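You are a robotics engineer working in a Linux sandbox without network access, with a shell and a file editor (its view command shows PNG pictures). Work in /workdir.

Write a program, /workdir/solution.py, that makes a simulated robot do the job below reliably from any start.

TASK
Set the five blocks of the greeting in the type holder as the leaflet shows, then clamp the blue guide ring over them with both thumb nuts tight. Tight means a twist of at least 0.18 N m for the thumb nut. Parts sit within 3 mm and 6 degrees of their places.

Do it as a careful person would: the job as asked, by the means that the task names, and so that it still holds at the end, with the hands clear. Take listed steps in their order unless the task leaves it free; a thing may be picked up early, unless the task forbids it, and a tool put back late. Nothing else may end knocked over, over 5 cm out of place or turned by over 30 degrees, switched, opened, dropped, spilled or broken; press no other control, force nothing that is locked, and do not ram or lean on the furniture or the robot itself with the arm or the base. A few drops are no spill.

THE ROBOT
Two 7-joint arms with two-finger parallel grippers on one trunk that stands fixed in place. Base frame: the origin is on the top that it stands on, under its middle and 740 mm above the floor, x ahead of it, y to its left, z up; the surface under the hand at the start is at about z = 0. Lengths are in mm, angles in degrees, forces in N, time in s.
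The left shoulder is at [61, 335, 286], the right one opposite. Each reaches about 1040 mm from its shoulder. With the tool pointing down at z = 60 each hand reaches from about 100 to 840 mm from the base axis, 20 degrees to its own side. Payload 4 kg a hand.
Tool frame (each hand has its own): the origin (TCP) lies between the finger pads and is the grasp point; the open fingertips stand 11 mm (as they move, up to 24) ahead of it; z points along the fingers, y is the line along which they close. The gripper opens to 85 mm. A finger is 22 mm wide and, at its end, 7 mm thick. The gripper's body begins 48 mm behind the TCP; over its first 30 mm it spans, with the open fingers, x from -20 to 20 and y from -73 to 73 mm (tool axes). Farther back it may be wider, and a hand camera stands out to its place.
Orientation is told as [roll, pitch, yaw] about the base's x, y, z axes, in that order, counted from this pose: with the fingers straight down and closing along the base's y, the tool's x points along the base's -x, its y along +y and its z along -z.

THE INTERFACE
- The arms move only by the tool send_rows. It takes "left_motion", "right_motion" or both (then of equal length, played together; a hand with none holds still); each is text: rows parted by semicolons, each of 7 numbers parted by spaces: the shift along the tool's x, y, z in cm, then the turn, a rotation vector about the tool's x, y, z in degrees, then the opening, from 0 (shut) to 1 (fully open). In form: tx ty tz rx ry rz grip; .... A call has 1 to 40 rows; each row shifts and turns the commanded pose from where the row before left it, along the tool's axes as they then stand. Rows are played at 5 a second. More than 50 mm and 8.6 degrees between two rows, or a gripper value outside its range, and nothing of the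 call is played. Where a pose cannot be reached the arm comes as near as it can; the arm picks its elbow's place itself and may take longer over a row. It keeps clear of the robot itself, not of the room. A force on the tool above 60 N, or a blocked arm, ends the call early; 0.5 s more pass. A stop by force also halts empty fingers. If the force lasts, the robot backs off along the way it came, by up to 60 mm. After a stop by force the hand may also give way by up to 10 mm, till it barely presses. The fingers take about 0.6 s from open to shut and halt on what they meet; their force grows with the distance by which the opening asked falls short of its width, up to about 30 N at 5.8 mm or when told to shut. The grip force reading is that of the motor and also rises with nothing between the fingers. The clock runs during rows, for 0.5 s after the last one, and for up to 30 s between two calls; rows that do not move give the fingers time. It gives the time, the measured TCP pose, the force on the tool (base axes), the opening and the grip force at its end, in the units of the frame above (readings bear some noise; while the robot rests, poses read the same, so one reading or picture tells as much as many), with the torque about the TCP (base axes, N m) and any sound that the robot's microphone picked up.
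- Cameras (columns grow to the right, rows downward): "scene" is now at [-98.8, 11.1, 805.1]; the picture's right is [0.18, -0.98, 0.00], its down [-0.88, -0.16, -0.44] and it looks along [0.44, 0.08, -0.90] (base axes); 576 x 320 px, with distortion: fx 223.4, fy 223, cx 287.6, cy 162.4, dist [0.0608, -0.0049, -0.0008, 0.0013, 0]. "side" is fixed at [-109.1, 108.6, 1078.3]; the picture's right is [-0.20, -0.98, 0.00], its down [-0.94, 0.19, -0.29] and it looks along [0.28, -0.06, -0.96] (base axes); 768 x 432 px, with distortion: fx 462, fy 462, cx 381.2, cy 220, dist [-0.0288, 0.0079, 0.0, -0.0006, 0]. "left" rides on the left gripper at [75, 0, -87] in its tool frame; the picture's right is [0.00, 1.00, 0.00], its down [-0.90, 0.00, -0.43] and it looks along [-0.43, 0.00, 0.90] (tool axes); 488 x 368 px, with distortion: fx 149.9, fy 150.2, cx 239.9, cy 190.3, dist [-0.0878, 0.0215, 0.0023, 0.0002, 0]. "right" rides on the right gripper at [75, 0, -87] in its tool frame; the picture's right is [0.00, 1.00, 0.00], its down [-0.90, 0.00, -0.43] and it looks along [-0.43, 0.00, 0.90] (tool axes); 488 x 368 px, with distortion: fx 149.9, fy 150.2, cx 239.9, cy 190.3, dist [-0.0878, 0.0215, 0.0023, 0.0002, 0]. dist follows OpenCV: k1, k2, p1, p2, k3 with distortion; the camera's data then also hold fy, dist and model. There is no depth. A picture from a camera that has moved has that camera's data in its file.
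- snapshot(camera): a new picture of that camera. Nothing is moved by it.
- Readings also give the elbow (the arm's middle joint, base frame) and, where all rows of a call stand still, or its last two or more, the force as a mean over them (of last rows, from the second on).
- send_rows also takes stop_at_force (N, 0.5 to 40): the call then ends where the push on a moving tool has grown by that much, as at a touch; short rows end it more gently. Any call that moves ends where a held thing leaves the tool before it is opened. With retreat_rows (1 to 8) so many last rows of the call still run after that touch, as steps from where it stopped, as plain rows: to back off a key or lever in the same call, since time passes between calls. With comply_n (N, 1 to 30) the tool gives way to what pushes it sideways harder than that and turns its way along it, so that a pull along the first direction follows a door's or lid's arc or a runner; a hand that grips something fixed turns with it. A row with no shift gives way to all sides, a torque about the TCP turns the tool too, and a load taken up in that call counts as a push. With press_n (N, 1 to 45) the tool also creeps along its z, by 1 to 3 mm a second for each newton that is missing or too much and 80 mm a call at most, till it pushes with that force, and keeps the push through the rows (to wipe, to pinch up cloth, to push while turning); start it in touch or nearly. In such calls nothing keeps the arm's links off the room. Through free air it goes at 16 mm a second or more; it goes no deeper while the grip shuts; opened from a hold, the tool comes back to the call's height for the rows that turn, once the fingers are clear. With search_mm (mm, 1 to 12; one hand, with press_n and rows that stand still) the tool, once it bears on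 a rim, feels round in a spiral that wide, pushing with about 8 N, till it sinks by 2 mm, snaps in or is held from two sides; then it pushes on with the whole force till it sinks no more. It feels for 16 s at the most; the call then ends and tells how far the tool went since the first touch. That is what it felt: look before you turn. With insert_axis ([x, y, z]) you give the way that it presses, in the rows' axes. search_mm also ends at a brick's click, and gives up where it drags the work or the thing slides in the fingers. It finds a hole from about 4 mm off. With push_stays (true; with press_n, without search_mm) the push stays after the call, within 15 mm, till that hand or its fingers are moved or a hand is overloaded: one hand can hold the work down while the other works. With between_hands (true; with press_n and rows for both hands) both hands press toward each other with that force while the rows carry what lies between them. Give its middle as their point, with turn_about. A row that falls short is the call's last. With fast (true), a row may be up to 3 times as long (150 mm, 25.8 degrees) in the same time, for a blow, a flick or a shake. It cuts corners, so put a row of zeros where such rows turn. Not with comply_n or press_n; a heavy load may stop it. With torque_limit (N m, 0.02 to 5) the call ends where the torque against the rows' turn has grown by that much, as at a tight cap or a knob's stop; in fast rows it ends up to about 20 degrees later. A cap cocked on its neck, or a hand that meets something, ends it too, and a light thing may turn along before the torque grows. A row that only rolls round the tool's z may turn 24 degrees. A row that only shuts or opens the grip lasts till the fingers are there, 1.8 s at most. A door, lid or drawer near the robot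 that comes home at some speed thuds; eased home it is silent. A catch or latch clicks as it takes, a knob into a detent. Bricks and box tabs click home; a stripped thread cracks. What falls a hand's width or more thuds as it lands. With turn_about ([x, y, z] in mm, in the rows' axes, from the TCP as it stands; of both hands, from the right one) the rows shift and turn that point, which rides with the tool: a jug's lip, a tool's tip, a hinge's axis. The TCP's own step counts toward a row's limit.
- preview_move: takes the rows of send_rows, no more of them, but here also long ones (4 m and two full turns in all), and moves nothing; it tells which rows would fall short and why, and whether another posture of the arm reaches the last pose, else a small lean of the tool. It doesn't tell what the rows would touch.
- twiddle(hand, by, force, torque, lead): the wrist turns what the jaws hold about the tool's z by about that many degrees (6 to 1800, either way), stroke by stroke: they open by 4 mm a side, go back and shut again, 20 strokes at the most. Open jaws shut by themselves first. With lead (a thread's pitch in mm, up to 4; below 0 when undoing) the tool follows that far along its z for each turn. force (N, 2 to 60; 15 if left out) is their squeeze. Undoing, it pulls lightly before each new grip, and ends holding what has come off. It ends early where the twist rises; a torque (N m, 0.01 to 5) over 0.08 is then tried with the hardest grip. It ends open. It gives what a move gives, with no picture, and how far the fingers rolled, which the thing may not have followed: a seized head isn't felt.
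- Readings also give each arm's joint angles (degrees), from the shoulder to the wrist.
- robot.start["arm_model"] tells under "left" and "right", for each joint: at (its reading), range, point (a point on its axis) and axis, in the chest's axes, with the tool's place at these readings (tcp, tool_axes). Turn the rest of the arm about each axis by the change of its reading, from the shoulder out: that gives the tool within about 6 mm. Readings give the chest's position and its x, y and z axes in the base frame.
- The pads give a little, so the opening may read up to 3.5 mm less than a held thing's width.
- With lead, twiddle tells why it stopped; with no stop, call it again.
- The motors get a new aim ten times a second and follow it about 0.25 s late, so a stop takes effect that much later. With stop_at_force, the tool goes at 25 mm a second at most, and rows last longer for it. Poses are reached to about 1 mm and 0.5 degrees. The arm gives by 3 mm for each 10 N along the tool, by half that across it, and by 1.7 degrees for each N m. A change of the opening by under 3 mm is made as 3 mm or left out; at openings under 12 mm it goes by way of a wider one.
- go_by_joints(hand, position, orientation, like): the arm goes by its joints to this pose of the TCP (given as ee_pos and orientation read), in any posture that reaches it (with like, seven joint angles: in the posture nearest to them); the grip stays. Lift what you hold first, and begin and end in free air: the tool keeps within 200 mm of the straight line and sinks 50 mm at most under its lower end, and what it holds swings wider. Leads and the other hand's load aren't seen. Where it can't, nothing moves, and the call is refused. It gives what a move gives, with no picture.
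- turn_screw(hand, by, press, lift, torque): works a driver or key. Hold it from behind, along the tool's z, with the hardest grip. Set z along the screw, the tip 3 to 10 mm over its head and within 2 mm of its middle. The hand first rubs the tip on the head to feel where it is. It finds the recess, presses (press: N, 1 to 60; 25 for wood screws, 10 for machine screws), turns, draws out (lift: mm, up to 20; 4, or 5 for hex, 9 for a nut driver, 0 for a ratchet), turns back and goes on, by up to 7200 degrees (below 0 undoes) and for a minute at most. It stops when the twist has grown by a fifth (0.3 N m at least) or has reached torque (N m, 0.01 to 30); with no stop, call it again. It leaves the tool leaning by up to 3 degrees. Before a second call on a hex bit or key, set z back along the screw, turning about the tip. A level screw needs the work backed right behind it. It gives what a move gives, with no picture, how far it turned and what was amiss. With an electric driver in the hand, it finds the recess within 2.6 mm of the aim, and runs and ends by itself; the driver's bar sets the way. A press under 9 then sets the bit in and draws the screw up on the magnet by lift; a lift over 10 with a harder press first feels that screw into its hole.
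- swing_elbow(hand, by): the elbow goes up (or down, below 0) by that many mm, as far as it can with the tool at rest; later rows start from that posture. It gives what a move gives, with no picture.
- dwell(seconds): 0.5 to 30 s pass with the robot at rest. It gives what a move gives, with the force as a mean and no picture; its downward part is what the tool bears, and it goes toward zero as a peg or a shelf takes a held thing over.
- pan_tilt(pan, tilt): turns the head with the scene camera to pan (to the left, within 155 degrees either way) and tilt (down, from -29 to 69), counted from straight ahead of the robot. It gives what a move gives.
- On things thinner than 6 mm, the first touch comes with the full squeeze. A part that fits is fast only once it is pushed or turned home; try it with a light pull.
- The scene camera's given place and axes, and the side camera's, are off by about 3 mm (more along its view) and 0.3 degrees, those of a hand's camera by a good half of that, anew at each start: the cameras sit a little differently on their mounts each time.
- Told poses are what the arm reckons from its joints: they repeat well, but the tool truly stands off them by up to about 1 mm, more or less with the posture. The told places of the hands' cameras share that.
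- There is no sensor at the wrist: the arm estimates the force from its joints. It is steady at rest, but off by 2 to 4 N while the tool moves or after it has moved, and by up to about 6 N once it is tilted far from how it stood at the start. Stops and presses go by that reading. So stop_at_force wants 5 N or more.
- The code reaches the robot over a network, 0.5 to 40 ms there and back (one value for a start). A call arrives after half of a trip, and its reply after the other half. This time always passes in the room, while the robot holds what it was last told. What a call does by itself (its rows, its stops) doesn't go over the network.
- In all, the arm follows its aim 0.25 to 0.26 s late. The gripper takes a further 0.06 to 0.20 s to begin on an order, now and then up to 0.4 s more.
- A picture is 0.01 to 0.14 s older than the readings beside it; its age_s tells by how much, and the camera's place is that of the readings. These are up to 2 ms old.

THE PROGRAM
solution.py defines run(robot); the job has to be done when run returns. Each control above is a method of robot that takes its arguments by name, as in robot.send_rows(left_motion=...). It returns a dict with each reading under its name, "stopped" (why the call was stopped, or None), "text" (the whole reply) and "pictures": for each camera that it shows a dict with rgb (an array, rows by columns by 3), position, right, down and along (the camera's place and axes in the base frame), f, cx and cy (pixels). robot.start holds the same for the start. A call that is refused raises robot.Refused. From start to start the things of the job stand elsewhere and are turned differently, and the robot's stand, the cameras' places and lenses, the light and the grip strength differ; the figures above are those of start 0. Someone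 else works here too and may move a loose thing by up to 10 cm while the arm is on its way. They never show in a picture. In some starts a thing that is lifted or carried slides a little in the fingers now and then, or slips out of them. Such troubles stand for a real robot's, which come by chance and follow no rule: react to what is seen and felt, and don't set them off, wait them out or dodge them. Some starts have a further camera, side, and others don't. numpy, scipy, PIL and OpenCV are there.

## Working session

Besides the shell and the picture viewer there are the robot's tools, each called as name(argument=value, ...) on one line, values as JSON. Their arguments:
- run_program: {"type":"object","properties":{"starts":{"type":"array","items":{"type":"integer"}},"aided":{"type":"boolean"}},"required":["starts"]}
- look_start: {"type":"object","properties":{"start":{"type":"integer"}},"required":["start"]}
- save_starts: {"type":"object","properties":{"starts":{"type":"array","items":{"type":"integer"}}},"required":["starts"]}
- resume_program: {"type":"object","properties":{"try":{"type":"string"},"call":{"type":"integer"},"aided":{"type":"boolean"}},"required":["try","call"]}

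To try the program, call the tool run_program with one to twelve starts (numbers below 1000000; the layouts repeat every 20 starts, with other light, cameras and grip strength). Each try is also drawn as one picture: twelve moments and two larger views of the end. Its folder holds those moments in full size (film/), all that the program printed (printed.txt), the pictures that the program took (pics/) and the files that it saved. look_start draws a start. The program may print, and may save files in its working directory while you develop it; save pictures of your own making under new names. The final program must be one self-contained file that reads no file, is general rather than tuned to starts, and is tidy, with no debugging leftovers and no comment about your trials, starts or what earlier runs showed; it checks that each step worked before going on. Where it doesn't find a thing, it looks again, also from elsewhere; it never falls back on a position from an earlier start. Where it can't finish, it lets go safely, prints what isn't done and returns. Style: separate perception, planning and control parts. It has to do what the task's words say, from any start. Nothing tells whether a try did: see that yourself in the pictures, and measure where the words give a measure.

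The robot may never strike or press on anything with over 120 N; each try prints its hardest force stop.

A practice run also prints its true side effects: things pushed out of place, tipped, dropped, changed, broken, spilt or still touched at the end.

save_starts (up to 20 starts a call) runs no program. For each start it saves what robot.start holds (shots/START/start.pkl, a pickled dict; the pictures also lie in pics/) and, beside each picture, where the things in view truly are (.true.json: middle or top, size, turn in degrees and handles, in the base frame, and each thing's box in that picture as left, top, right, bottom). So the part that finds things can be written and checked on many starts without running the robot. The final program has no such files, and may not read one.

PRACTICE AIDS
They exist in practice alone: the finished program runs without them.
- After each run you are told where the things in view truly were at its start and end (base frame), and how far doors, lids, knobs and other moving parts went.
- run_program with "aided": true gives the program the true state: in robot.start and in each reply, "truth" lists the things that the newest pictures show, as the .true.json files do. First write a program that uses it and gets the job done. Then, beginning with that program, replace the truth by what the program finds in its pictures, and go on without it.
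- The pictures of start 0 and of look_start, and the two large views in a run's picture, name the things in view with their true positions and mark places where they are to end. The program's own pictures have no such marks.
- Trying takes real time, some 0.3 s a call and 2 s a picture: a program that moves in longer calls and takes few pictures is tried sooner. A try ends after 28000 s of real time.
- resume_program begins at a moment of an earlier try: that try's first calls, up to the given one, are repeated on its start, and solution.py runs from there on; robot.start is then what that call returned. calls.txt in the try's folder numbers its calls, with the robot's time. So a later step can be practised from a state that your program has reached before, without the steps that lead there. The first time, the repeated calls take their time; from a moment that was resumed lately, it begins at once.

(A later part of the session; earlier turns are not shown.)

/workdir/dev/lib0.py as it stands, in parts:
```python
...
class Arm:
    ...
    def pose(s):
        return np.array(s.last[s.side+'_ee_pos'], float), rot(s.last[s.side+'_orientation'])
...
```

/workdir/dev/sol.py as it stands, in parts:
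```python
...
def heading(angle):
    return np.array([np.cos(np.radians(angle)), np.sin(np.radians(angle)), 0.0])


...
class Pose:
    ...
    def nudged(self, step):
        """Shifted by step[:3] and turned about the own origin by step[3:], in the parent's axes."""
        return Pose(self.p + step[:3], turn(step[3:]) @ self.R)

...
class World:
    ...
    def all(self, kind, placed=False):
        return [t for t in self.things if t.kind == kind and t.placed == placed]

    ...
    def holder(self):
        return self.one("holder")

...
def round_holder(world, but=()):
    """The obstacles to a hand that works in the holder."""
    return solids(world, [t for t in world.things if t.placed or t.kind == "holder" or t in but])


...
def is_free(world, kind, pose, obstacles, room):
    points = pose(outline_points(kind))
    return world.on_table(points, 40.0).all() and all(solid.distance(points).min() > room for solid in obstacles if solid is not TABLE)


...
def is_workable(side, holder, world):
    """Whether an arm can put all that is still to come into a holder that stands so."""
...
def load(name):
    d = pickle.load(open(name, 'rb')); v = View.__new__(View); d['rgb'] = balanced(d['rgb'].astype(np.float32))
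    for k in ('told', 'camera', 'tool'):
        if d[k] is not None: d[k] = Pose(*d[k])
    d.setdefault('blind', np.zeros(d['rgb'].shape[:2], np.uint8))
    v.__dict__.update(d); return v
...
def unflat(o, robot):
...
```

```bash
cd /workdir; grep -v "bias\|track\|identify\|sureness" runs/034_start36/printed.txt | cut -c1-200 | sed -n 1,60p | grep -v "view\|hint"; for d in runs/034_start*; do echo $d $(grep -c "Trying again" $d/printed.txt) $(tail -1 $d/calls.txt) $(grep checkpoint $d/printed.txt | tail -1); grep "Trying again" $d/printed.txt | cut -c1-100 | sort | uniq -c; done
```

```text
== checkpoint 0 ('a',) real 0
   [9] holder fit [243.88 444.63  -0.41] yaw 173.44 tilt 0.06 0.95 198 34
   [12] holder fit [244.34 444.32  -0.32] yaw 173.46 tilt 0.05 0.97 195 34
   [15] holder fit [243.58 441.94  -0.21] yaw 173.30 tilt 0.03 0.89 143 26
   [18] elbow [169. 445. 676.] [121.9 493.  669.1] [ 67.3  24.8  26.3 140.3 -32.7  20.1 -93.2]
   [19] holder fit [242.26 443.49  -0.13] yaw 173.52 tilt 0.04 0.92 188 33
   [19] mount [ 0.91 -1.48 -0.92 -0.08 -0.24 -0.  ] [243.48 443.4    0.81] yaw 173.45 tilt 0.06 0.92 521
   [22] holder fit [243.52 446.26   0.12] yaw 170.98 tilt 0.01 0.96 26 9
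   [31] ring fit [208.37 165.02  18.84] yaw -107.57 tilt 0.34 0.97 172 27 32 32.0
   [34] holder fit [243.09 442.31   0.9 ] yaw 174.43 tilt 0.02 0.95 38 8
   [34] leaflet [418.44 109.61   0.  ] yaw -133.21 tilt 0.00
   [34] thing holder [243.48 443.4    0.81] yaw 173.45 tilt 0.06 True 0.0
   [34] thing heart [374.5  380.42  11.47] yaw 85.51 tilt 0.01 True 2.39
   [34] thing day [485.94 307.5   11.5 ] yaw -115.67 tilt 0.00 True 1.63
   [34] thing lovely [445.2  336.78  11.52] yaw 31.43 tilt 0.00 True 2.07
   [34] thing have [417.89 203.44  11.51] yaw 177.76 tilt 0.00 True 1.09
   [34] thing nut [459.36 237.46   7.51] yaw -0.00 tilt 0.00 True 0.0
   [34] thing a [534.38 337.17  11.5 ] yaw 24.31 tilt 0.00 True 0.3
   [34] thing ring [208.37 165.02  18.  ] yaw -107.57 tilt 0.00 True 0.0
   [34] thing rest [208.37 165.02   0.  ] yaw -107.57 tilt 0.00 False 0.0
   [34] thing nut [337.76 340.31   7.49] yaw 0.00 tilt 0.00 True 0.0
== checkpoint 34 ['a'] real 106
   [38] holder fit [243.52 443.49   0.88] yaw 173.54 tilt 0.04 0.93 135 36
   [41] grip holder 24.4 [-0.8  0.1 -0.2  0.1  0.  -0.2]
== checkpoint 45 ['a'] real 151
   [49] holder fit [283.39 481.94   0.58] yaw 153.63 tilt 0.01 0.93 188 32
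== checkpoint 49 ['a'] real 159
   [49] move a left True False 0 from [534.38 337.17  11.5 ] yaw 24.31 tilt 0.00 to [293.3  461.41  18.09] yaw 153.63 tilt 0.01 tool [534.38 337.17  36.39] yaw 24.31 tilt 180.00 14.0
   [56] grip a 13.9 [-0.2  0.4 -0.1  0.1 -0.1  0.4]
   [57] likeness 0.91
   [57] in hand a [-0.2  0.1  0.   0.  -0.   0. ]
   [61] elbow [194. 388. 681.] [218.  337.9 676. ] [  0.7  21.7 -29.3 133.6  21.3  29.  106.6]
   [62] holder fit [283.32 481.56   0.59] yaw 153.64 tilt 0.02 0.99 178 35
   [62] likeness 0.87
   [62] in hand a [-0.4  -0.2   0.01 -0.    0.    0.  ]
   [64] settle [ 0.49 -0.02  0.7  -0.22 -0.21 -0.06]
   [65] likeness 0.91
   [65] in hand a [-0.2  0.2  0.   0.  -0.   0. ]
   [67] height [ 2.1 -1.6  5.5]
runs/034_start30 2 418 951.0 s send_rows == checkpoint 414 [] real 1907
      1 Trying again: the holder could not be looked into
      1 Trying again: the ring has slid in the fingers
runs/034_start31 1 419 949.5 s send_rows == checkpoint 415 [] real 1799
      1 Trying again: the grip on the a is not as wide as it should be
runs/034_start32 2 442 653.9 s snapshot == checkpoint 326 ['nut'] real 884
      1 Trying again: stopped in row 5 (left hand): the held thing left the tool; the commanded pose is now 
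      1 Trying again: stopped in row 9 (left hand): the held thing left the tool; the commanded pose is now 
runs/034_start33 2 407 910.1 s send_rows == checkpoint 405 [] real 1871
      1 Trying again: stopped in row 1 (right hand): the held thing left the tool; the commanded pose is now
      1 Trying again: stopped in row 36 (right hand): the held thing left the tool; the commanded pose is no
runs/034_start34 0 456 1033.3 s send_rows == checkpoint 454 [] real 1870
runs/034_start35 0 391 971.3 s send_rows == checkpoint 389 [] real 1833
runs/034_start36 0 436 1119.7 s send_rows == checkpoint 434 [] real 2072
runs/034_start37 0 352 886.2 s send_rows == checkpoint 350 [] real 1663
runs/034_start38 23 14880 711.2 s preview_move == checkpoint 14220 ['a'] real 18407
     23 Trying again: the holder could not be measured
runs/034_start39 9 682 1388.5 s send_rows == checkpoint 680 [] real 2531
      1 Trying again: stopped in row 1 (right hand): the held thing left the tool; the commanded pose is now
      1 Trying again: stopped in row 15 (right hand): the held thing left the tool; the commanded pose is no
      1 Trying again: stopped in row 5 (right hand): the held thing left the tool; the commanded pose is now
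      1 Trying again: stopped in row 7 (right hand): the held thing left the tool; the commanded pose is now
      1 Trying again: stopped in row 9 (left hand): the held thing left the tool; the commanded pose is now 
      4 Trying again: the holder could not be looked into
runs/034_start40 0 403 962.4 s send_rows == checkpoint 401 [] real 1802
runs/034_start41 2 540 1150.8 s send_rows == checkpoint 538 [] real 2103
      1 Trying again: stopped in row 8 (left hand): the held thing left the tool; the commanded pose is now 
      1 Trying again: the have has slid in the fingers
```

```bash
cd /workdir; grep -v "bias\|track\|identify\|sureness" runs/034_start39/printed.txt | cut -c1-200 | grep -B22 -A8 "could not be looked" | head -130;  grep -v "bias\|track\|identify\|sureness" runs/034_start30/printed.txt | cut -c1-200 | grep -B12 -A12 "could not be looked"
```

```text
   [343] in hand ring [-2.61 -0.52 -0.01  0.48 -0.89 -4.94]
   [346] view [207. 216.  78.]
   [346] holder fit [192.77 266.18  -0.12] yaw 61.79 tilt 0.02 0.87 104 26
   [346] ring fit [174.05 236.93  60.43] yaw -118.50 tilt 0.89 1.0 88 22 16 16.0
   [346] in hand ring [-0.01  0.06 -0.14 -0.12  0.13  0.  ]
   [349] settle [-0.12 -0.22  0.07 -0.04 -0.39 -0.15]
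   [350] view [227. 245.  70.]
   [350] ring fit [193.06 266.28  52.47] yaw -118.04 tilt 1.22 1.0 88 22 16 16.0
   [350] in hand ring [ 0.01 -0.04 -0.12 -0.09 -0.14  0.04]
   [352] view [227. 245.  63.]
   [352] ring fit [193.01 265.87  45.87] yaw -118.00 tilt 1.27 1.0 88 22 16 16.0
   [352] in hand ring [-0.   -0.05 -0.16 -0.16 -0.09  0.01]
   [352] holes [40.3 39.5] [1.6, 0.3, -0.4]
   [354] view [226. 246.  48.]
   [354] ring fit [192.92 266.58  30.96] yaw -118.14 tilt 0.98 0.94 83 23 16 15.9
   [354] in hand ring [-0.03  0.06 -0.57  0.11  0.01  0.16]
   [354] holes [25.3 24.7] [2.3, -0.2, 2.3]
== checkpoint 356 ['nut'] real 912
   [360] view [174. 237.  64.]
   [360] holder fit [192.33 266.19  -0.26] yaw 61.46 tilt 0.01 0.84 66 42
   [363] view [202. 261.  64.]
   [363] holder fit [192.99 266.44   0.15] yaw 62.05 tilt 0.00 0.39 27 27
Trying again: the holder could not be looked into
== checkpoint 363 ['nut'] real 922
   [363] hint holder [192. 266.  -0.] 0 0.0 False
   [366] view [159. 274.  64.]
   [366] holder fit [192.7  266.16  -0.05] yaw 61.55 tilt 0.02 0.8 60 42
   [369] view [159. 274.  64.]
   [369] holder fit [192.51 266.08  -0.22] yaw 61.49 tilt 0.01 0.79 59 42
   [372] view [202. 261.  64.]
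   [372] holder fit [191.54 266.66   0.07] yaw 62.76 tilt 0.00 0.39 27 29
Trying again: the holder could not be looked into
== checkpoint 372 ['nut'] real 933
   [372] hint holder [193. 266.  -0.] 0 0.0 False
   [375] view [159. 274.  65.]
   [375] holder fit [192.56 266.24   0.02] yaw 61.60 tilt 0.01 0.83 62 43
   [378] view [159. 274.  65.]
   [378] holder fit [192.38 266.02   0.13] yaw 61.61 tilt 0.00 0.83 62 41
   [381] view [201. 260.  64.]
   [381] holder fit [190.98 266.82  -0.23] yaw 62.74 tilt 0.00 0.43 29 29
Trying again: the holder could not be looked into
== checkpoint 381 ['nut'] real 944
   [381] hint holder [192. 266.   0.] 0 0.0 False
   [384] view [159. 273.  64.]
   [384] holder fit [192.53 266.19   0.04] yaw 61.62 tilt 0.02 0.77 58 42
   [387] view [159. 274.  64.]
   [387] holder fit [192.71 266.34   0.02] yaw 61.59 tilt 0.02 0.76 57 41
   [390] view [201. 260.  64.]
   [390] holder fit [192.06 266.51  -0.09] yaw 62.11 tilt 0.00 0.41 28 30
--
   [483] view [392. 124.  65.]
   [483] stray nut 468 flat 0.767 [401.56 119.83  13.06] yaw -89.54 tilt 90.00 free 0.771 [401.48 119.84  12.77] yaw -87.99 tilt 92.86
   [483] stray purity 0.97
   [483] found nut [401.56 119.83  12.88] yaw -89.54 tilt 90.00 False True
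   [483] move nut right False True 0 from [401.56 119.83  12.88] yaw -89.54 tilt 90.00 to [400.  120.    7.5] yaw 60.00 tilt 0.00 tool [384.57 119.69  26.41] yaw -179.54 tilt 135.00 25.8
   [490] grip nut 25.1 [ 0.8  0.  -1.   0.1  0.  -0.1]
   [493] STOP stopped in row 15 (right hand): the held thing left the tool; the commanded pose is now the measured one
Trying again: stopped in row 15 (right hand): the held thing left the tool; the commanded pose is now the measured one
== checkpoint 493 ['nut'] real 1236
   [494] hint nut [403. 117.   8.] 0 0.0 True
   [498] view [407.  83.  65.]
   [501] view [393. 121.  65.]
   [504] view [409. 126.  65.]
   [507] elbow [254. -85. 568.] [217.9 -55.9 563.3] [ 61.1  48.5  17.6  80.6 -16.5  53.4 -98.8]
   [508] view [408. 109.  65.]
   [508] stray nut 615 flat 1.038 [371.14 159.36   7.53] yaw -58.19 tilt 0.00 free 1.058 [371.13 157.47  13.46] yaw 111.80 tilt 149.29
   [508] stray purity 1.00
   [508] found nut [371.46 159.09   7.48] yaw -58.19 tilt 0.00 False False
   [511] view [158. 274.  65.]
   [511] holder fit [192.73 266.35  -0.12] yaw 61.74 tilt 0.00 0.68 51 40
   [514] view [201. 260.  65.]
   [514] holder fit [191.38 266.1   -0.12] yaw 62.67 tilt 0.00 0.38 26 27
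Trying again: the holder could not be looked into
== checkpoint 514 ['nut'] real 1286
   [514] hint holder [193. 266.  -0.] 0 0.0 False
   [517] view [158. 273.  65.]
   [517] holder fit [192.74 266.06   0.07] yaw 61.68 tilt 0.01 0.85 64 41
   [520] view [159. 273.  65.]
   [520] holder fit [192.62 265.99   0.14] yaw 61.63 tilt 0.02 0.78 57 42
   [523] view [201. 260.  65.]
   [523] holder fit [191.45 266.76   0.07] yaw 62.49 tilt 0.00 0.41 28 28
   [249] in hand ring [ 0.04  0.01 -0.24  0.29 -0.55  0.26]
   [249] holes [41.  39.4] [0.4, 0.7, 0.2]
   [251] view [414. 482.  50.]
   [251] ring fit [427.8  445.54  32.22] yaw -158.98 tilt 0.00 0.92 84 25 16 15.1
   [251] in hand ring [ 0.03 -0.14 -1.05 -0.07  0.66 -0.27]
   [251] holes [25.4 27. ] [1.2, -0.6, 3.9]
== checkpoint 253 ['nut'] real 734
   [257] view [394. 435.  65.]
   [257] holder fit [428.08 444.64   0.08] yaw 20.67 tilt 0.00 0.8 63 40
   [260] elbow [272. 391. 644.] [258.  441.1 640. ] [ 28.   32.9  16.2 117.3 -16.5  31.9 -95. ]
   [261] view [426. 435.  65.]
   [261] holder fit [427.75 446.14   0.12] yaw 20.68 tilt 0.01 0.56 35 18
Trying again: the holder could not be looked into
== checkpoint 261 ['nut'] real 749
   [261] hint holder [428. 445.   0.] 0 0.0 False
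   [264] view [417. 478.  65.]
   [264] holder fit [428.13 445.08  -0.11] yaw 20.67 tilt 0.01 0.95 70 40
   [267] view [417. 478.  65.]
   [267] holder fit [428.   444.91   0.05] yaw 20.76 tilt 0.02 0.92 68 40
   [270] view [427. 435.  65.]
   [270] holder fit [427.99 445.74   0.14] yaw 20.57 tilt 0.01 0.56 35 18
   [270] sits a [(0.97, [-0.2, 0.4]), (0.95, [0.3, 0.6])]
   [270] sits have [(0.95, [-0.2, 0.5]), (0.94, [0.2, 0.6])]
   [270] sits heart [(0.96, [-0.3, -0.6]), (0.95, [-0.2, -0.7])]
   [270] sits day [(0.96, [0.7, -0.6]), (0.93, [1.0, -0.8])]
```

```bash
cd /workdir; cat > dev/t40.py <<'E'
import sys,glob; sys.path.insert(0,'dev')
from sol import *
class R: Refused=Exception
job=unflat(pickle.load(open('runs/034_start36/cp034.pkl','rb')),R)
w=job.cell.world; holder=w.holder; obstacles=round_holder(w)
print(job.main)
for distance in (20,30,36,42,48,56):
    for turned in (0,12,-12,24,-24):
        ok=[]
        for direction in range(0,360,20):
            way=[holder.pose.nudged(share*np.r_[distance*heading(direction),0,0,turned]) for share in np.linspace(0.2,1,5)]
            if all(is_free(w,"holder",p,obstacles,3.0) for p in way) and is_workable(job.main,way[-1],w): ok.append(direction)
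        print(distance,turned,ok)
E
time python3 dev/t40.py; cat src/o_skills.py
```

```text
left
20 0 []
20 12 []
20 -12 []
20 24 []
20 -24 []
30 0 []
30 12 []
30 -12 []
30 24 []
30 -24 []
36 0 []
36 12 []
36 -12 []
36 24 []
36 -24 []
42 0 []
42 12 []
42 -12 []
42 24 []
42 -24 []
48 0 []
48 12 []
48 -12 []
48 24 []
48 -24 []
56 0 []
56 12 []
56 -12 []
56 24 []
56 -24 [20, 40, 60]
# ======================================================================================
# Control: taking things and setting them down
# ======================================================================================

RING_IN_HAND = np.array([3.0, 3.0, 3.0, 3.0, 3.0, 3.0])


def lift_clear(arm):
    rise = hover(arm, arm.aim, arm.opening).p - arm.aim.p
    if rise[2] > 0.5:
        slow = arm.aim.shifted(rise * min(10.0 / rise[2], 1.0))
        arm.follow(arm.steps(arm.aim, slow, 4.0) + arm.steps(slow, arm.aim.shifted(rise), 12.0))


def measure_load(arm, view, limit):
    """Where a picture shows the held thing in the hand; None unless that is within a limit of where it should be."""
    kind, expected = arm.load.kind, view.tool @ arm.load.hold
    if kind == "ring":
        pose = fit_ring([view.blinded(0)], expected, RING_IN_HAND)
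    else:
        likeness, shift = find_mark(view, kind, expected, 8.0)
        note("likeness", round(likeness, 2))  #dbg
        pose = expected @ Pose(shift) if likeness > 0.5 else None
    note("in hand", kind, pose and arm.load.hold.step_to(view.tool.inverse() @ pose).round(2))  #dbg
    return view.tool.inverse() @ pose if pose and slide(expected, pose) < limit else None


def check_hold(arm, view, ring_limit=2.2):
    """Gives the load's pose in the hand. A picture tells all of that for the ring, but little for a
    block or a nut: when they have slid, they have to be set down and taken anew."""
    hold = measure_load(arm, view, ring_limit if arm.load.kind == "ring" else 1.2)
    if hold is None:
        raise Setback(f"the {arm.load.kind} has slid in the fingers")
    return hold


def check_grip(arm):
    if arm.opening < arm.load.grasp.width - 3.0:
        raise Setback(f"the {arm.load.kind} has left the fingers")


def take(arm, thing, grasp):
    """From above a thing, go down and grip it."""
    tool = thing.pose @ grasp.tool
    way = way_out(tool)
    arm.through(hover(arm, tool, grasp.opening))
    if arm.lower(arm.aim.p[2] - tool.p[2], 12.0 * thing.astray, way=way) and arm.pose.p[2] > tool.p[2] + 1.5:
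        raise Setback(f"the fingers met something over the {thing.kind}")
    if abs(arm.pose.p[2] - tool.p[2]) > 0.6:
        arm.through(arm.aim.shifted(way * 4), arm.aim.shifted(way * 0.7 * (tool.p[2] - arm.pose.p[2])))
    arm.grip(0.0)
    note("grip", thing.kind, arm.opening, tool.step_to(arm.pose).round(1))  #dbg
    if not -2.5 < arm.opening - grasp.width < 1.2:
        arm.grip(grasp.opening)
        raise Setback(f"the grip on the {thing.kind} is not as wide as it should be")
    hold = grasp.tool.inverse()
    hold.p[::2] = arm.pose.inverse()(thing.pose.p)[::2]
    arm.load = Load(thing.kind, grasp, hold, thing.astray)


def release(arm):
    """Open the fingers and go up. Gives the pose in which the thing was let go."""
    pose = arm.pose @ arm.load.hold
    arm.grip(arm.load.grasp.release)
    arm.load = None
    lift_clear(arm)
    return pose


def set_down(cell, arm, planned=()):
    """Put the held thing on the table, in the first pose, planned or near by, that can be reached and is seen to be free."""
    load, world = arm.load, cell.world
    near = planned[0].p if planned else arm.pose.p
    for target in itertools.islice(itertools.chain(planned, drop_off(arm.side, load.kind, load.grasp, near, world)), 24):
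        tool = target @ load.hold.inverse()

        def has_room():
            return is_free(world, load.kind, target, solids(world), 4.0) and can_set_down(arm.side, target, load.grasp, solids(world))

        if has_room() and cell.travel(arm, [hover(arm, tool, arm.opening)]) and cell.look(arm) and has_room():
            arm.lower(arm.aim.p[2] - tool.p[2] + 3.0, 14.0)
            note("set down", load.kind, (arm.pose.p[2] - tool.p[2]).round(1))  #dbg
            pose = release(arm)
            world.things.append(Thing(load.kind, pose if load.astray else level_at(pose, target.p[2]), astray=load.astray))
            return
    raise Setback(f"no place to set the {load.kind} down")


def slide_holder(cell, arm, move):
    take(arm, move.thing, move.grasp)
    arm.through(move.target @ move.grasp.tool, step=4.0, angle=1.5)
    lag = arm.aim.step_to(arm.pose)
    arm.through(arm.aim.nudged(lag * [1, 1, 0, 0, 0, 1]))
    cell.world.move_holder(level_at(release(arm), 0.0), None)


# ======================================================================================
# Control: putting things into their seats
# ======================================================================================

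PUSH = 1.3                  # how far the hand is sent past a wall, to bring a block against it
PECKS = [radius * heading(angle) for radius, angles in ((0.0, [0]), (0.6, (0, 180, 90, 270)), (1.2, range(45, 405, 45)), (1.8, range(0, 360, 40)))
         for angle in angles]


def bring_to_holder(cell, arm, seat):
    """Carry the load over its seat, and measure it and the holder in one picture. The seat is in the holder's frame."""
    world, load = cell.world, arm.load
    for _ in range(4):
        before = world.holder.pose
        tool = before @ seat @ load.hold.inverse()
        ahead = tool.R[:, 0] * [-1, -1, 0]
        if not cell.travel(arm, (hover(arm, tool, arm.opening).shifted(ahead * by) for by in (35.0, 15.0, 0.0))):
            raise Setback("no way to the holder")
        view = cell.look(arm)
        check_grip(arm)
        hold, load.hold = load.hold, check_hold(arm, view, 15.0)
        if slide(hold, load.hold) > 2.2:
            load.grasp = replace(load.grasp, tool=load.hold.inverse())
            continue
        if world.holder.view is not view:
            cell.inspect(world.holder.pose.p, arm.side)
        if world.holder.view is None:
            break
        if apart(before.p, world.holder.pose.p) < 8 and abs(wrap(before.yaw - world.holder.pose.yaw)) < 5:
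            if can_seat(arm.side, load.kind, world.holder.pose @ seat, load.grasp, round_holder(world)):
                return
            break
    raise Setback("the holder is not where it can be filled")


def line_up(arm, tool, tolerance):
    """Bring the hand exactly to a pose just above the holder, and see that its load has stayed put."""
    arm.settle(tool, tolerance)
    view = arm.snapshot()
    log_view(view)  #dbg
    check_hold(arm, view)


class Slot:
    """Tool poses that put the held block at a shift from its slot, with its foot at a height."""

    def __init__(self, arm, holder):
        self.arm, self.hold = arm, arm.load.hold
        self.origin = holder @ Pose((*SLOTS[arm.load.kind], BLOCK_HEIGHT / 2))

    def block(self, x, y, height):
        return self.origin @ Pose((x, y, height))

    def __call__(self, x, y, height):
        return self.block(x, y, height) @ self.hold.inverse()

    @property
    def place(self):
        """The held block's shift, and the height of its foot."""
        return self.origin.inverse()((self.arm.pose @ self.hold).p)

    def shift(self, x, y, z=0.0):
        return self.arm.aim.shifted(self.origin.R @ [x, y, z])

    def lower_to(self, height, slow=8.0, step=1.5):
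        self.arm.lower(self.place[2] - height, slow, step=step)
        note("height", self.place.round(1))  #dbg
        return self.place[2]


def seat_outer_block(arm, slot, alone):
    """A block of the top or bottom row goes in with room to spare, and is then pushed into its corner.
    The second of a row comes ever nearer to its neighbour, till it gets past the pocket's rim."""
    out_x, out_y = np.sign(SLOTS[arm.load.kind])
    x, y = out_x * (-2.0 if alone else 1.5), -2.0 * out_y
    arm.through(slot(x, y, SAFE_HEIGHT))
    line_up(arm, slot(x, y, POCKET_FLOOR + BLOCK_HEIGHT + 3), 0.8)
    if not alone:
        if slot.lower_to(PLATE_TOP + 5, 0.0) > PLATE_TOP + 8:
            raise Setback("a block caught on its neighbour")
        for nearer in (0.2, -0.35, -0.9, -1.45):
            arm.settle(slot(out_x * nearer, y, PLATE_TOP + 2.5), 0.3)
            if slot.lower_to(PLATE_TOP - 4, step=0.7) < PLATE_TOP - 2.5:
                break
        else:
            raise Setback("a block finds no room beside its neighbour")
    if slot.lower_to(POCKET_FLOOR - 2.5, 6.0) > POCKET_FLOOR + 3.5:
        raise Setback("a block caught on the pocket's rim")
    push = POCKET_PLAY + PUSH
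    arm.through(slot.shift(0, 0, 1.0), slot.shift((out_x * push - x) * alone, out_y * push - y, 1.0), step=1.0)
    note("pushed", slot.place.round(1), arm.reply[arm.side + "_wrist_force"])  #dbg
    release(arm)


def seat_last_block(cell, arm, slot):
    """The middle row fills the gap: it is worked in edge first, and let go when it is in the pocket."""
    tops, spare = POCKET_FLOOR + BLOCK_HEIGHT, 3.0
    sign = wedge_sides(arm.side, slot.block(0, 0, POCKET_FLOOR), arm.load.grasp, round_holder(cell.world))[0]

    def tilted(y, height, share=1.0):
        return wedged(slot.block(0, sign * y, height), sign, share) @ slot.hold.inverse()

    arm.through(slot(0, 0, SAFE_HEIGHT), tilted(POCKET_PLAY - spare, tops + 12), angle=4.0)
    line_up(arm, tilted(POCKET_PLAY - spare, tops + 3), 0.6)
    start = arm.pose.p[2]
    felt = arm.lower(8.5)
    depth = start - arm.pose.p[2] - 3
    note("wedge", felt, round(depth, 1))  #dbg
    if depth < 0.5:
        raise Setback("the last block finds no gap")
    offset = tilted(POCKET_PLAY - spare, tops - depth).step_to(arm.aim)
    height = tops - depth + (0.8 if felt else 3.0)
    arm.through(*(tilted(y, height).nudged(offset) for y in (POCKET_PLAY - spare, POCKET_PLAY + 1.0)), step=1.0)
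    arm.follow([tilted(POCKET_PLAY + 1.0, height, share).nudged(offset) for share in np.linspace(0.9, 0, 10)])
    note("upright", slot.place.round(1), arm.reply[arm.side + "_wrist_force"])  #dbg
    if slot.lower_to(tops - 7) > tops - 5:
        raise Setback("the last block caught on its neighbours")
    above = slot.shift(0, -sign * (POCKET_PLAY + 1.0), PLATE_TOP + 1.5 - slot.place[2])
    for x in (0.0, 0.6, -0.6, 1.2, -1.2, 0.3, -0.3, 1.8, -1.8):
        start = above.shifted(slot.origin.R[:, 0] * x)
        arm.through(start.shifted(UP * 4), start, step=3.0)
        if slot.lower_to(PLATE_TOP - 2.2) < PLATE_TOP - 1.3:
            release(arm)
            return
    raise Setback("the last block caught on the pocket's rim")


def feel_top(arm, point):
    """Press with shut fingers on a face that should be at this point. Gives how much higher it is."""
    yaw = arm.aim.yaw_and_lean()[0]
    arm.grip(0.0)
    start = max(point[2] + 13, SAFE_HEIGHT - 12)
    arm.through(Pose.tool((*point[:2], start + finger_reach(0.0)), yaw))
    arm.lower(start - point[2] + 2.5, 15.0, 8.0)
    excess = arm.pose.p[2] - finger_reach(0.0) - point[2]
    note("pressed", round(excess, 1))  #dbg
    lift_clear(arm)
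    return excess


def ring_height(arm):
    """How high a picture shows the held ring's underside at the higher of its two holes."""
    check_grip(arm)
    view = arm.snapshot()
    log_view(view)  #dbg
    holes = (view.tool @ check_hold(arm, view, 8.0))([(x, 0, -RING_THICK) for x in (STUD_X, -STUD_X)])
    note("holes", holes[:, 2].round(1), arm.reply[arm.side + "_wrist_force"])  #dbg
    return holes[:, 2].max()


def dip_ring(arm, target):
    """Bring the ring's holes a little way onto the studs. Tells whether both went on.
    A ring that misses turns in the fingers before the touch is felt, so a picture has to tell."""
    tool = target @ arm.load.hold.inverse()
    arm.through(hover(arm, tool, arm.opening))
    line_up(arm, tool.shifted(UP * (STUD_TOP - COLLAR_TOP + 2.5)), 0.35)
    arm.lower(6.5)
    return ring_height(arm) < STUD_TOP - 2.0


def seat_ring(arm, target):
    gripped = arm.load.hold
    for shift in PECKS[:13]:
        if dip_ring(arm, target @ Pose(shift)):
            arm.lower(STUD_TOP - COLLAR_TOP - 2.0, 20.0)
            if ring_height(arm) < COLLAR_TOP + 2.5:
                release(arm)
                return
        lift_clear(arm)
        arm.load.hold = check_hold(arm, arm.snapshot(), 8.0)
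        if slide(gripped, arm.load.hold) > 8.0:
            break
    raise Setback("the ring does not go onto the studs")


# ======================================================================================
# Control: the nuts
# ======================================================================================

NUT_OPENING = 2 * NUT_RADIUS + 13
NUT_GRIP = UP * (finger_reach(2 * NUT_RADIUS) - 2.5)        # from the middle of a nut to the TCP that turns it
MOST_STROKES = 19
SNUG_TWIST, TIGHT_TWIST, UNDOING_TWIST = 0.15, 0.21, 1.0    # N m
TEST_TWISTS = (0.3, 0.25, 0.25, 0.22, 0.22, 0.22)           # the fingers may slip before the higher ones are reached


def start_nut(arm, target):
    """Come down over a stud at one small shift after another, till the nut goes on. Gives the pose in which it will be tight."""
    tool, above = target @ arm.load.hold.inverse(), STUD_TOP - COLLAR_TOP - RING_THICK + 2.5
    arm.through(hover(arm, tool, arm.opening))
    line_up(arm, tool.shifted(UP * above), 0.35)
    centre = arm.aim
    for count, shift in enumerate(PECKS):
        if count:
            start = centre.shifted(shift)
            arm.through(arm.aim.shifted(UP * (centre.p[2] + 3 - arm.aim.p[2])), start.shifted(UP * 3), start, step=4.0)
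        arm.lower(above, above)
        note("peck", shift[:2].round(1), tool.step_to(arm.pose).round(1))  #dbg
        if centre.p[2] - arm.pose.p[2] > 7.0:
            hold, arm.load = arm.load.hold, None
            return level_at(arm.pose @ hold, target.p[2])
    raise Setback("the nut does not go onto its stud")


def reach_round(cell, arm, nut):
    """Bring the open fingers down round a nut that is on its stud."""
    tool = upright(arm.side, nut.p + NUT_GRIP, 0.0)
    arm.grip(NUT_OPENING)
    if not cell.travel(arm, [hover(arm, tool, NUT_OPENING)]):
        raise Setback("no way to the nut")
    if arm.lower(arm.aim.p[2] - tool.p[2], 20.0) and arm.pose.p[2] > tool.p[2] + 2.0:
        raise Setback("the fingers met something over the nut")


def stroke(arm, nut, by, torque):
    """Turn a nut with the wrist in the middle of its range: open fingers go back first. Gives the twist that stopped that, or zero."""
    if arm.opening > NUT_OPENING - 6:
        arm.wind(nut.p + NUT_GRIP, by / 2)
    twist = arm.twiddle(by, torque)
    if arm.opening < 2 * NUT_RADIUS - 2.5:
        raise Setback("the nut has left the fingers")
    if arm.stopped and not twist and by > 0:
        raise Setback(arm.stopped)
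    return twist


def turn_tight(arm, nut):
    """Turn a nut down, and try it till the twist has twice shown that it is tight. Tells whether it has shown that at all."""
    try:
        snug = any(stroke(arm, nut, STROKE, SNUG_TWIST) for _ in range(MOST_STROKES))
        proofs = (torque for torque in TEST_TWISTS if snug and stroke(arm, nut, STROKE / 2, torque) >= TIGHT_TWIST)
        return bool(list(itertools.islice(proofs, 2)))
    finally:
        arm.grip(NUT_OPENING)
        lift_clear(arm)


def unscrew(arm, nut):
    """Take the nut between the fingers off its stud."""
    try:
        for _ in range(MOST_STROKES):
            stroke(arm, nut, -STROKE, UNDOING_TWIST)
            if "come off" in arm.stopped:
                grasp = seating_grasps("nut", None)[0]
                arm.load = Load("nut", grasp, grasp.tool.inverse(), True)
                return
        raise GiveUp("a nut goes neither right down nor off again")
    finally:
        arm.grip(0.0 if arm.load else NUT_OPENING)
real	0m4.274s
user	0m4.133s
sys	0m0.131s
```

View /workdir/runs/034_start36/film.png

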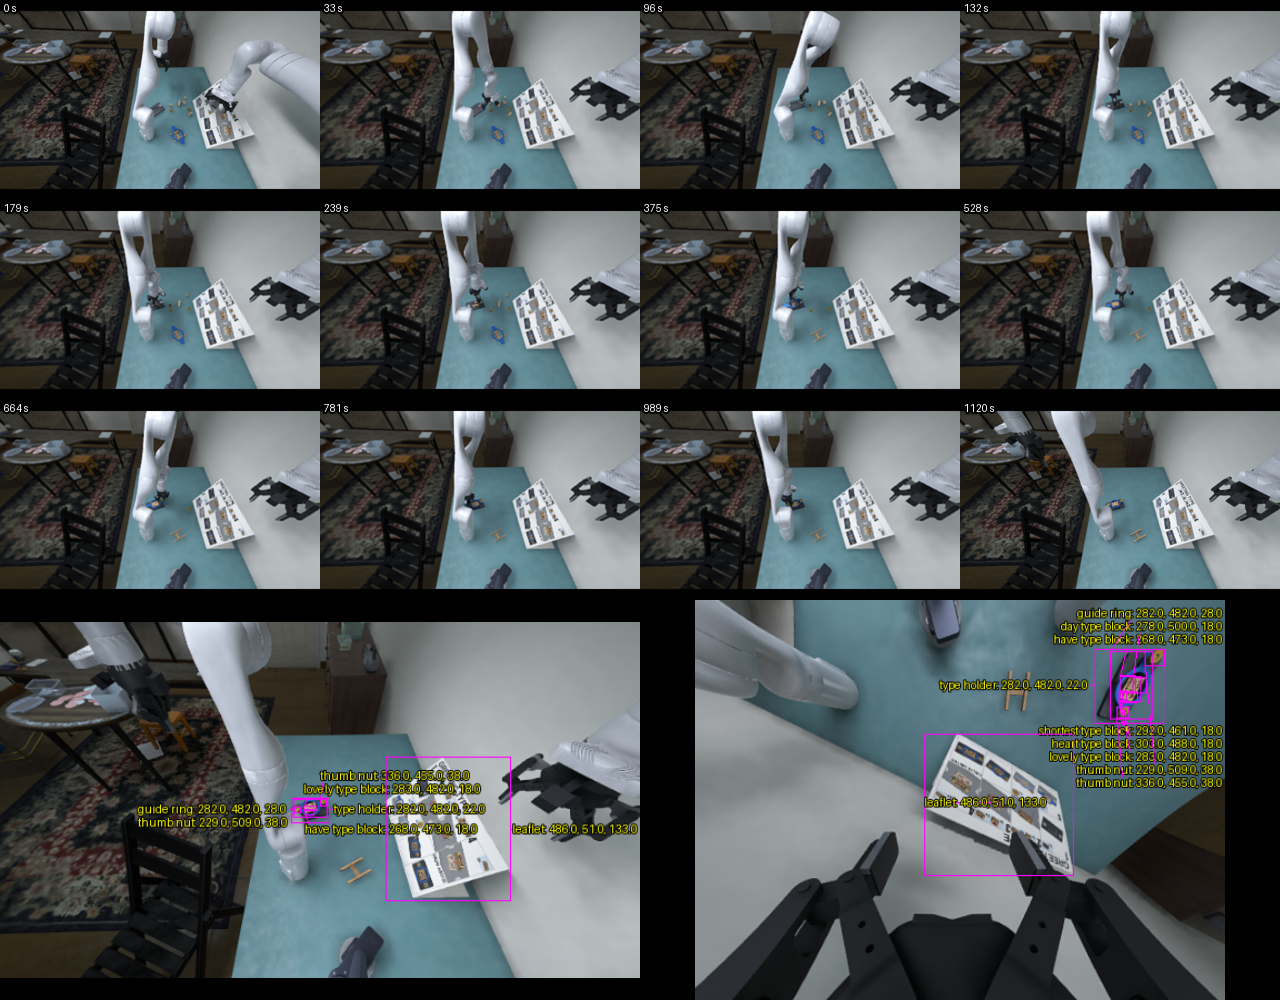

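```bash
cd /workdir; python3 dev/pv.py 034_start39 360 363 369 372; cat dev/pv.py
```

```text
from sol import *
from vis import *
import sys
run_=sys.argv[1]; ims=[]
import glob
d=glob.glob('runs/%s*'%run_)[0]
for n in sys.argv[2:]:
    v=load(f'{d}/v{int(n):03d}.pkl'); im=np.clip(v.rgb*1.15,0,255).astype(np.uint8).copy(); cv2.putText(im,n,(5,20),0,0.6,(255,255,0),1); ims.append(im)
save(grid(ims,3))
```

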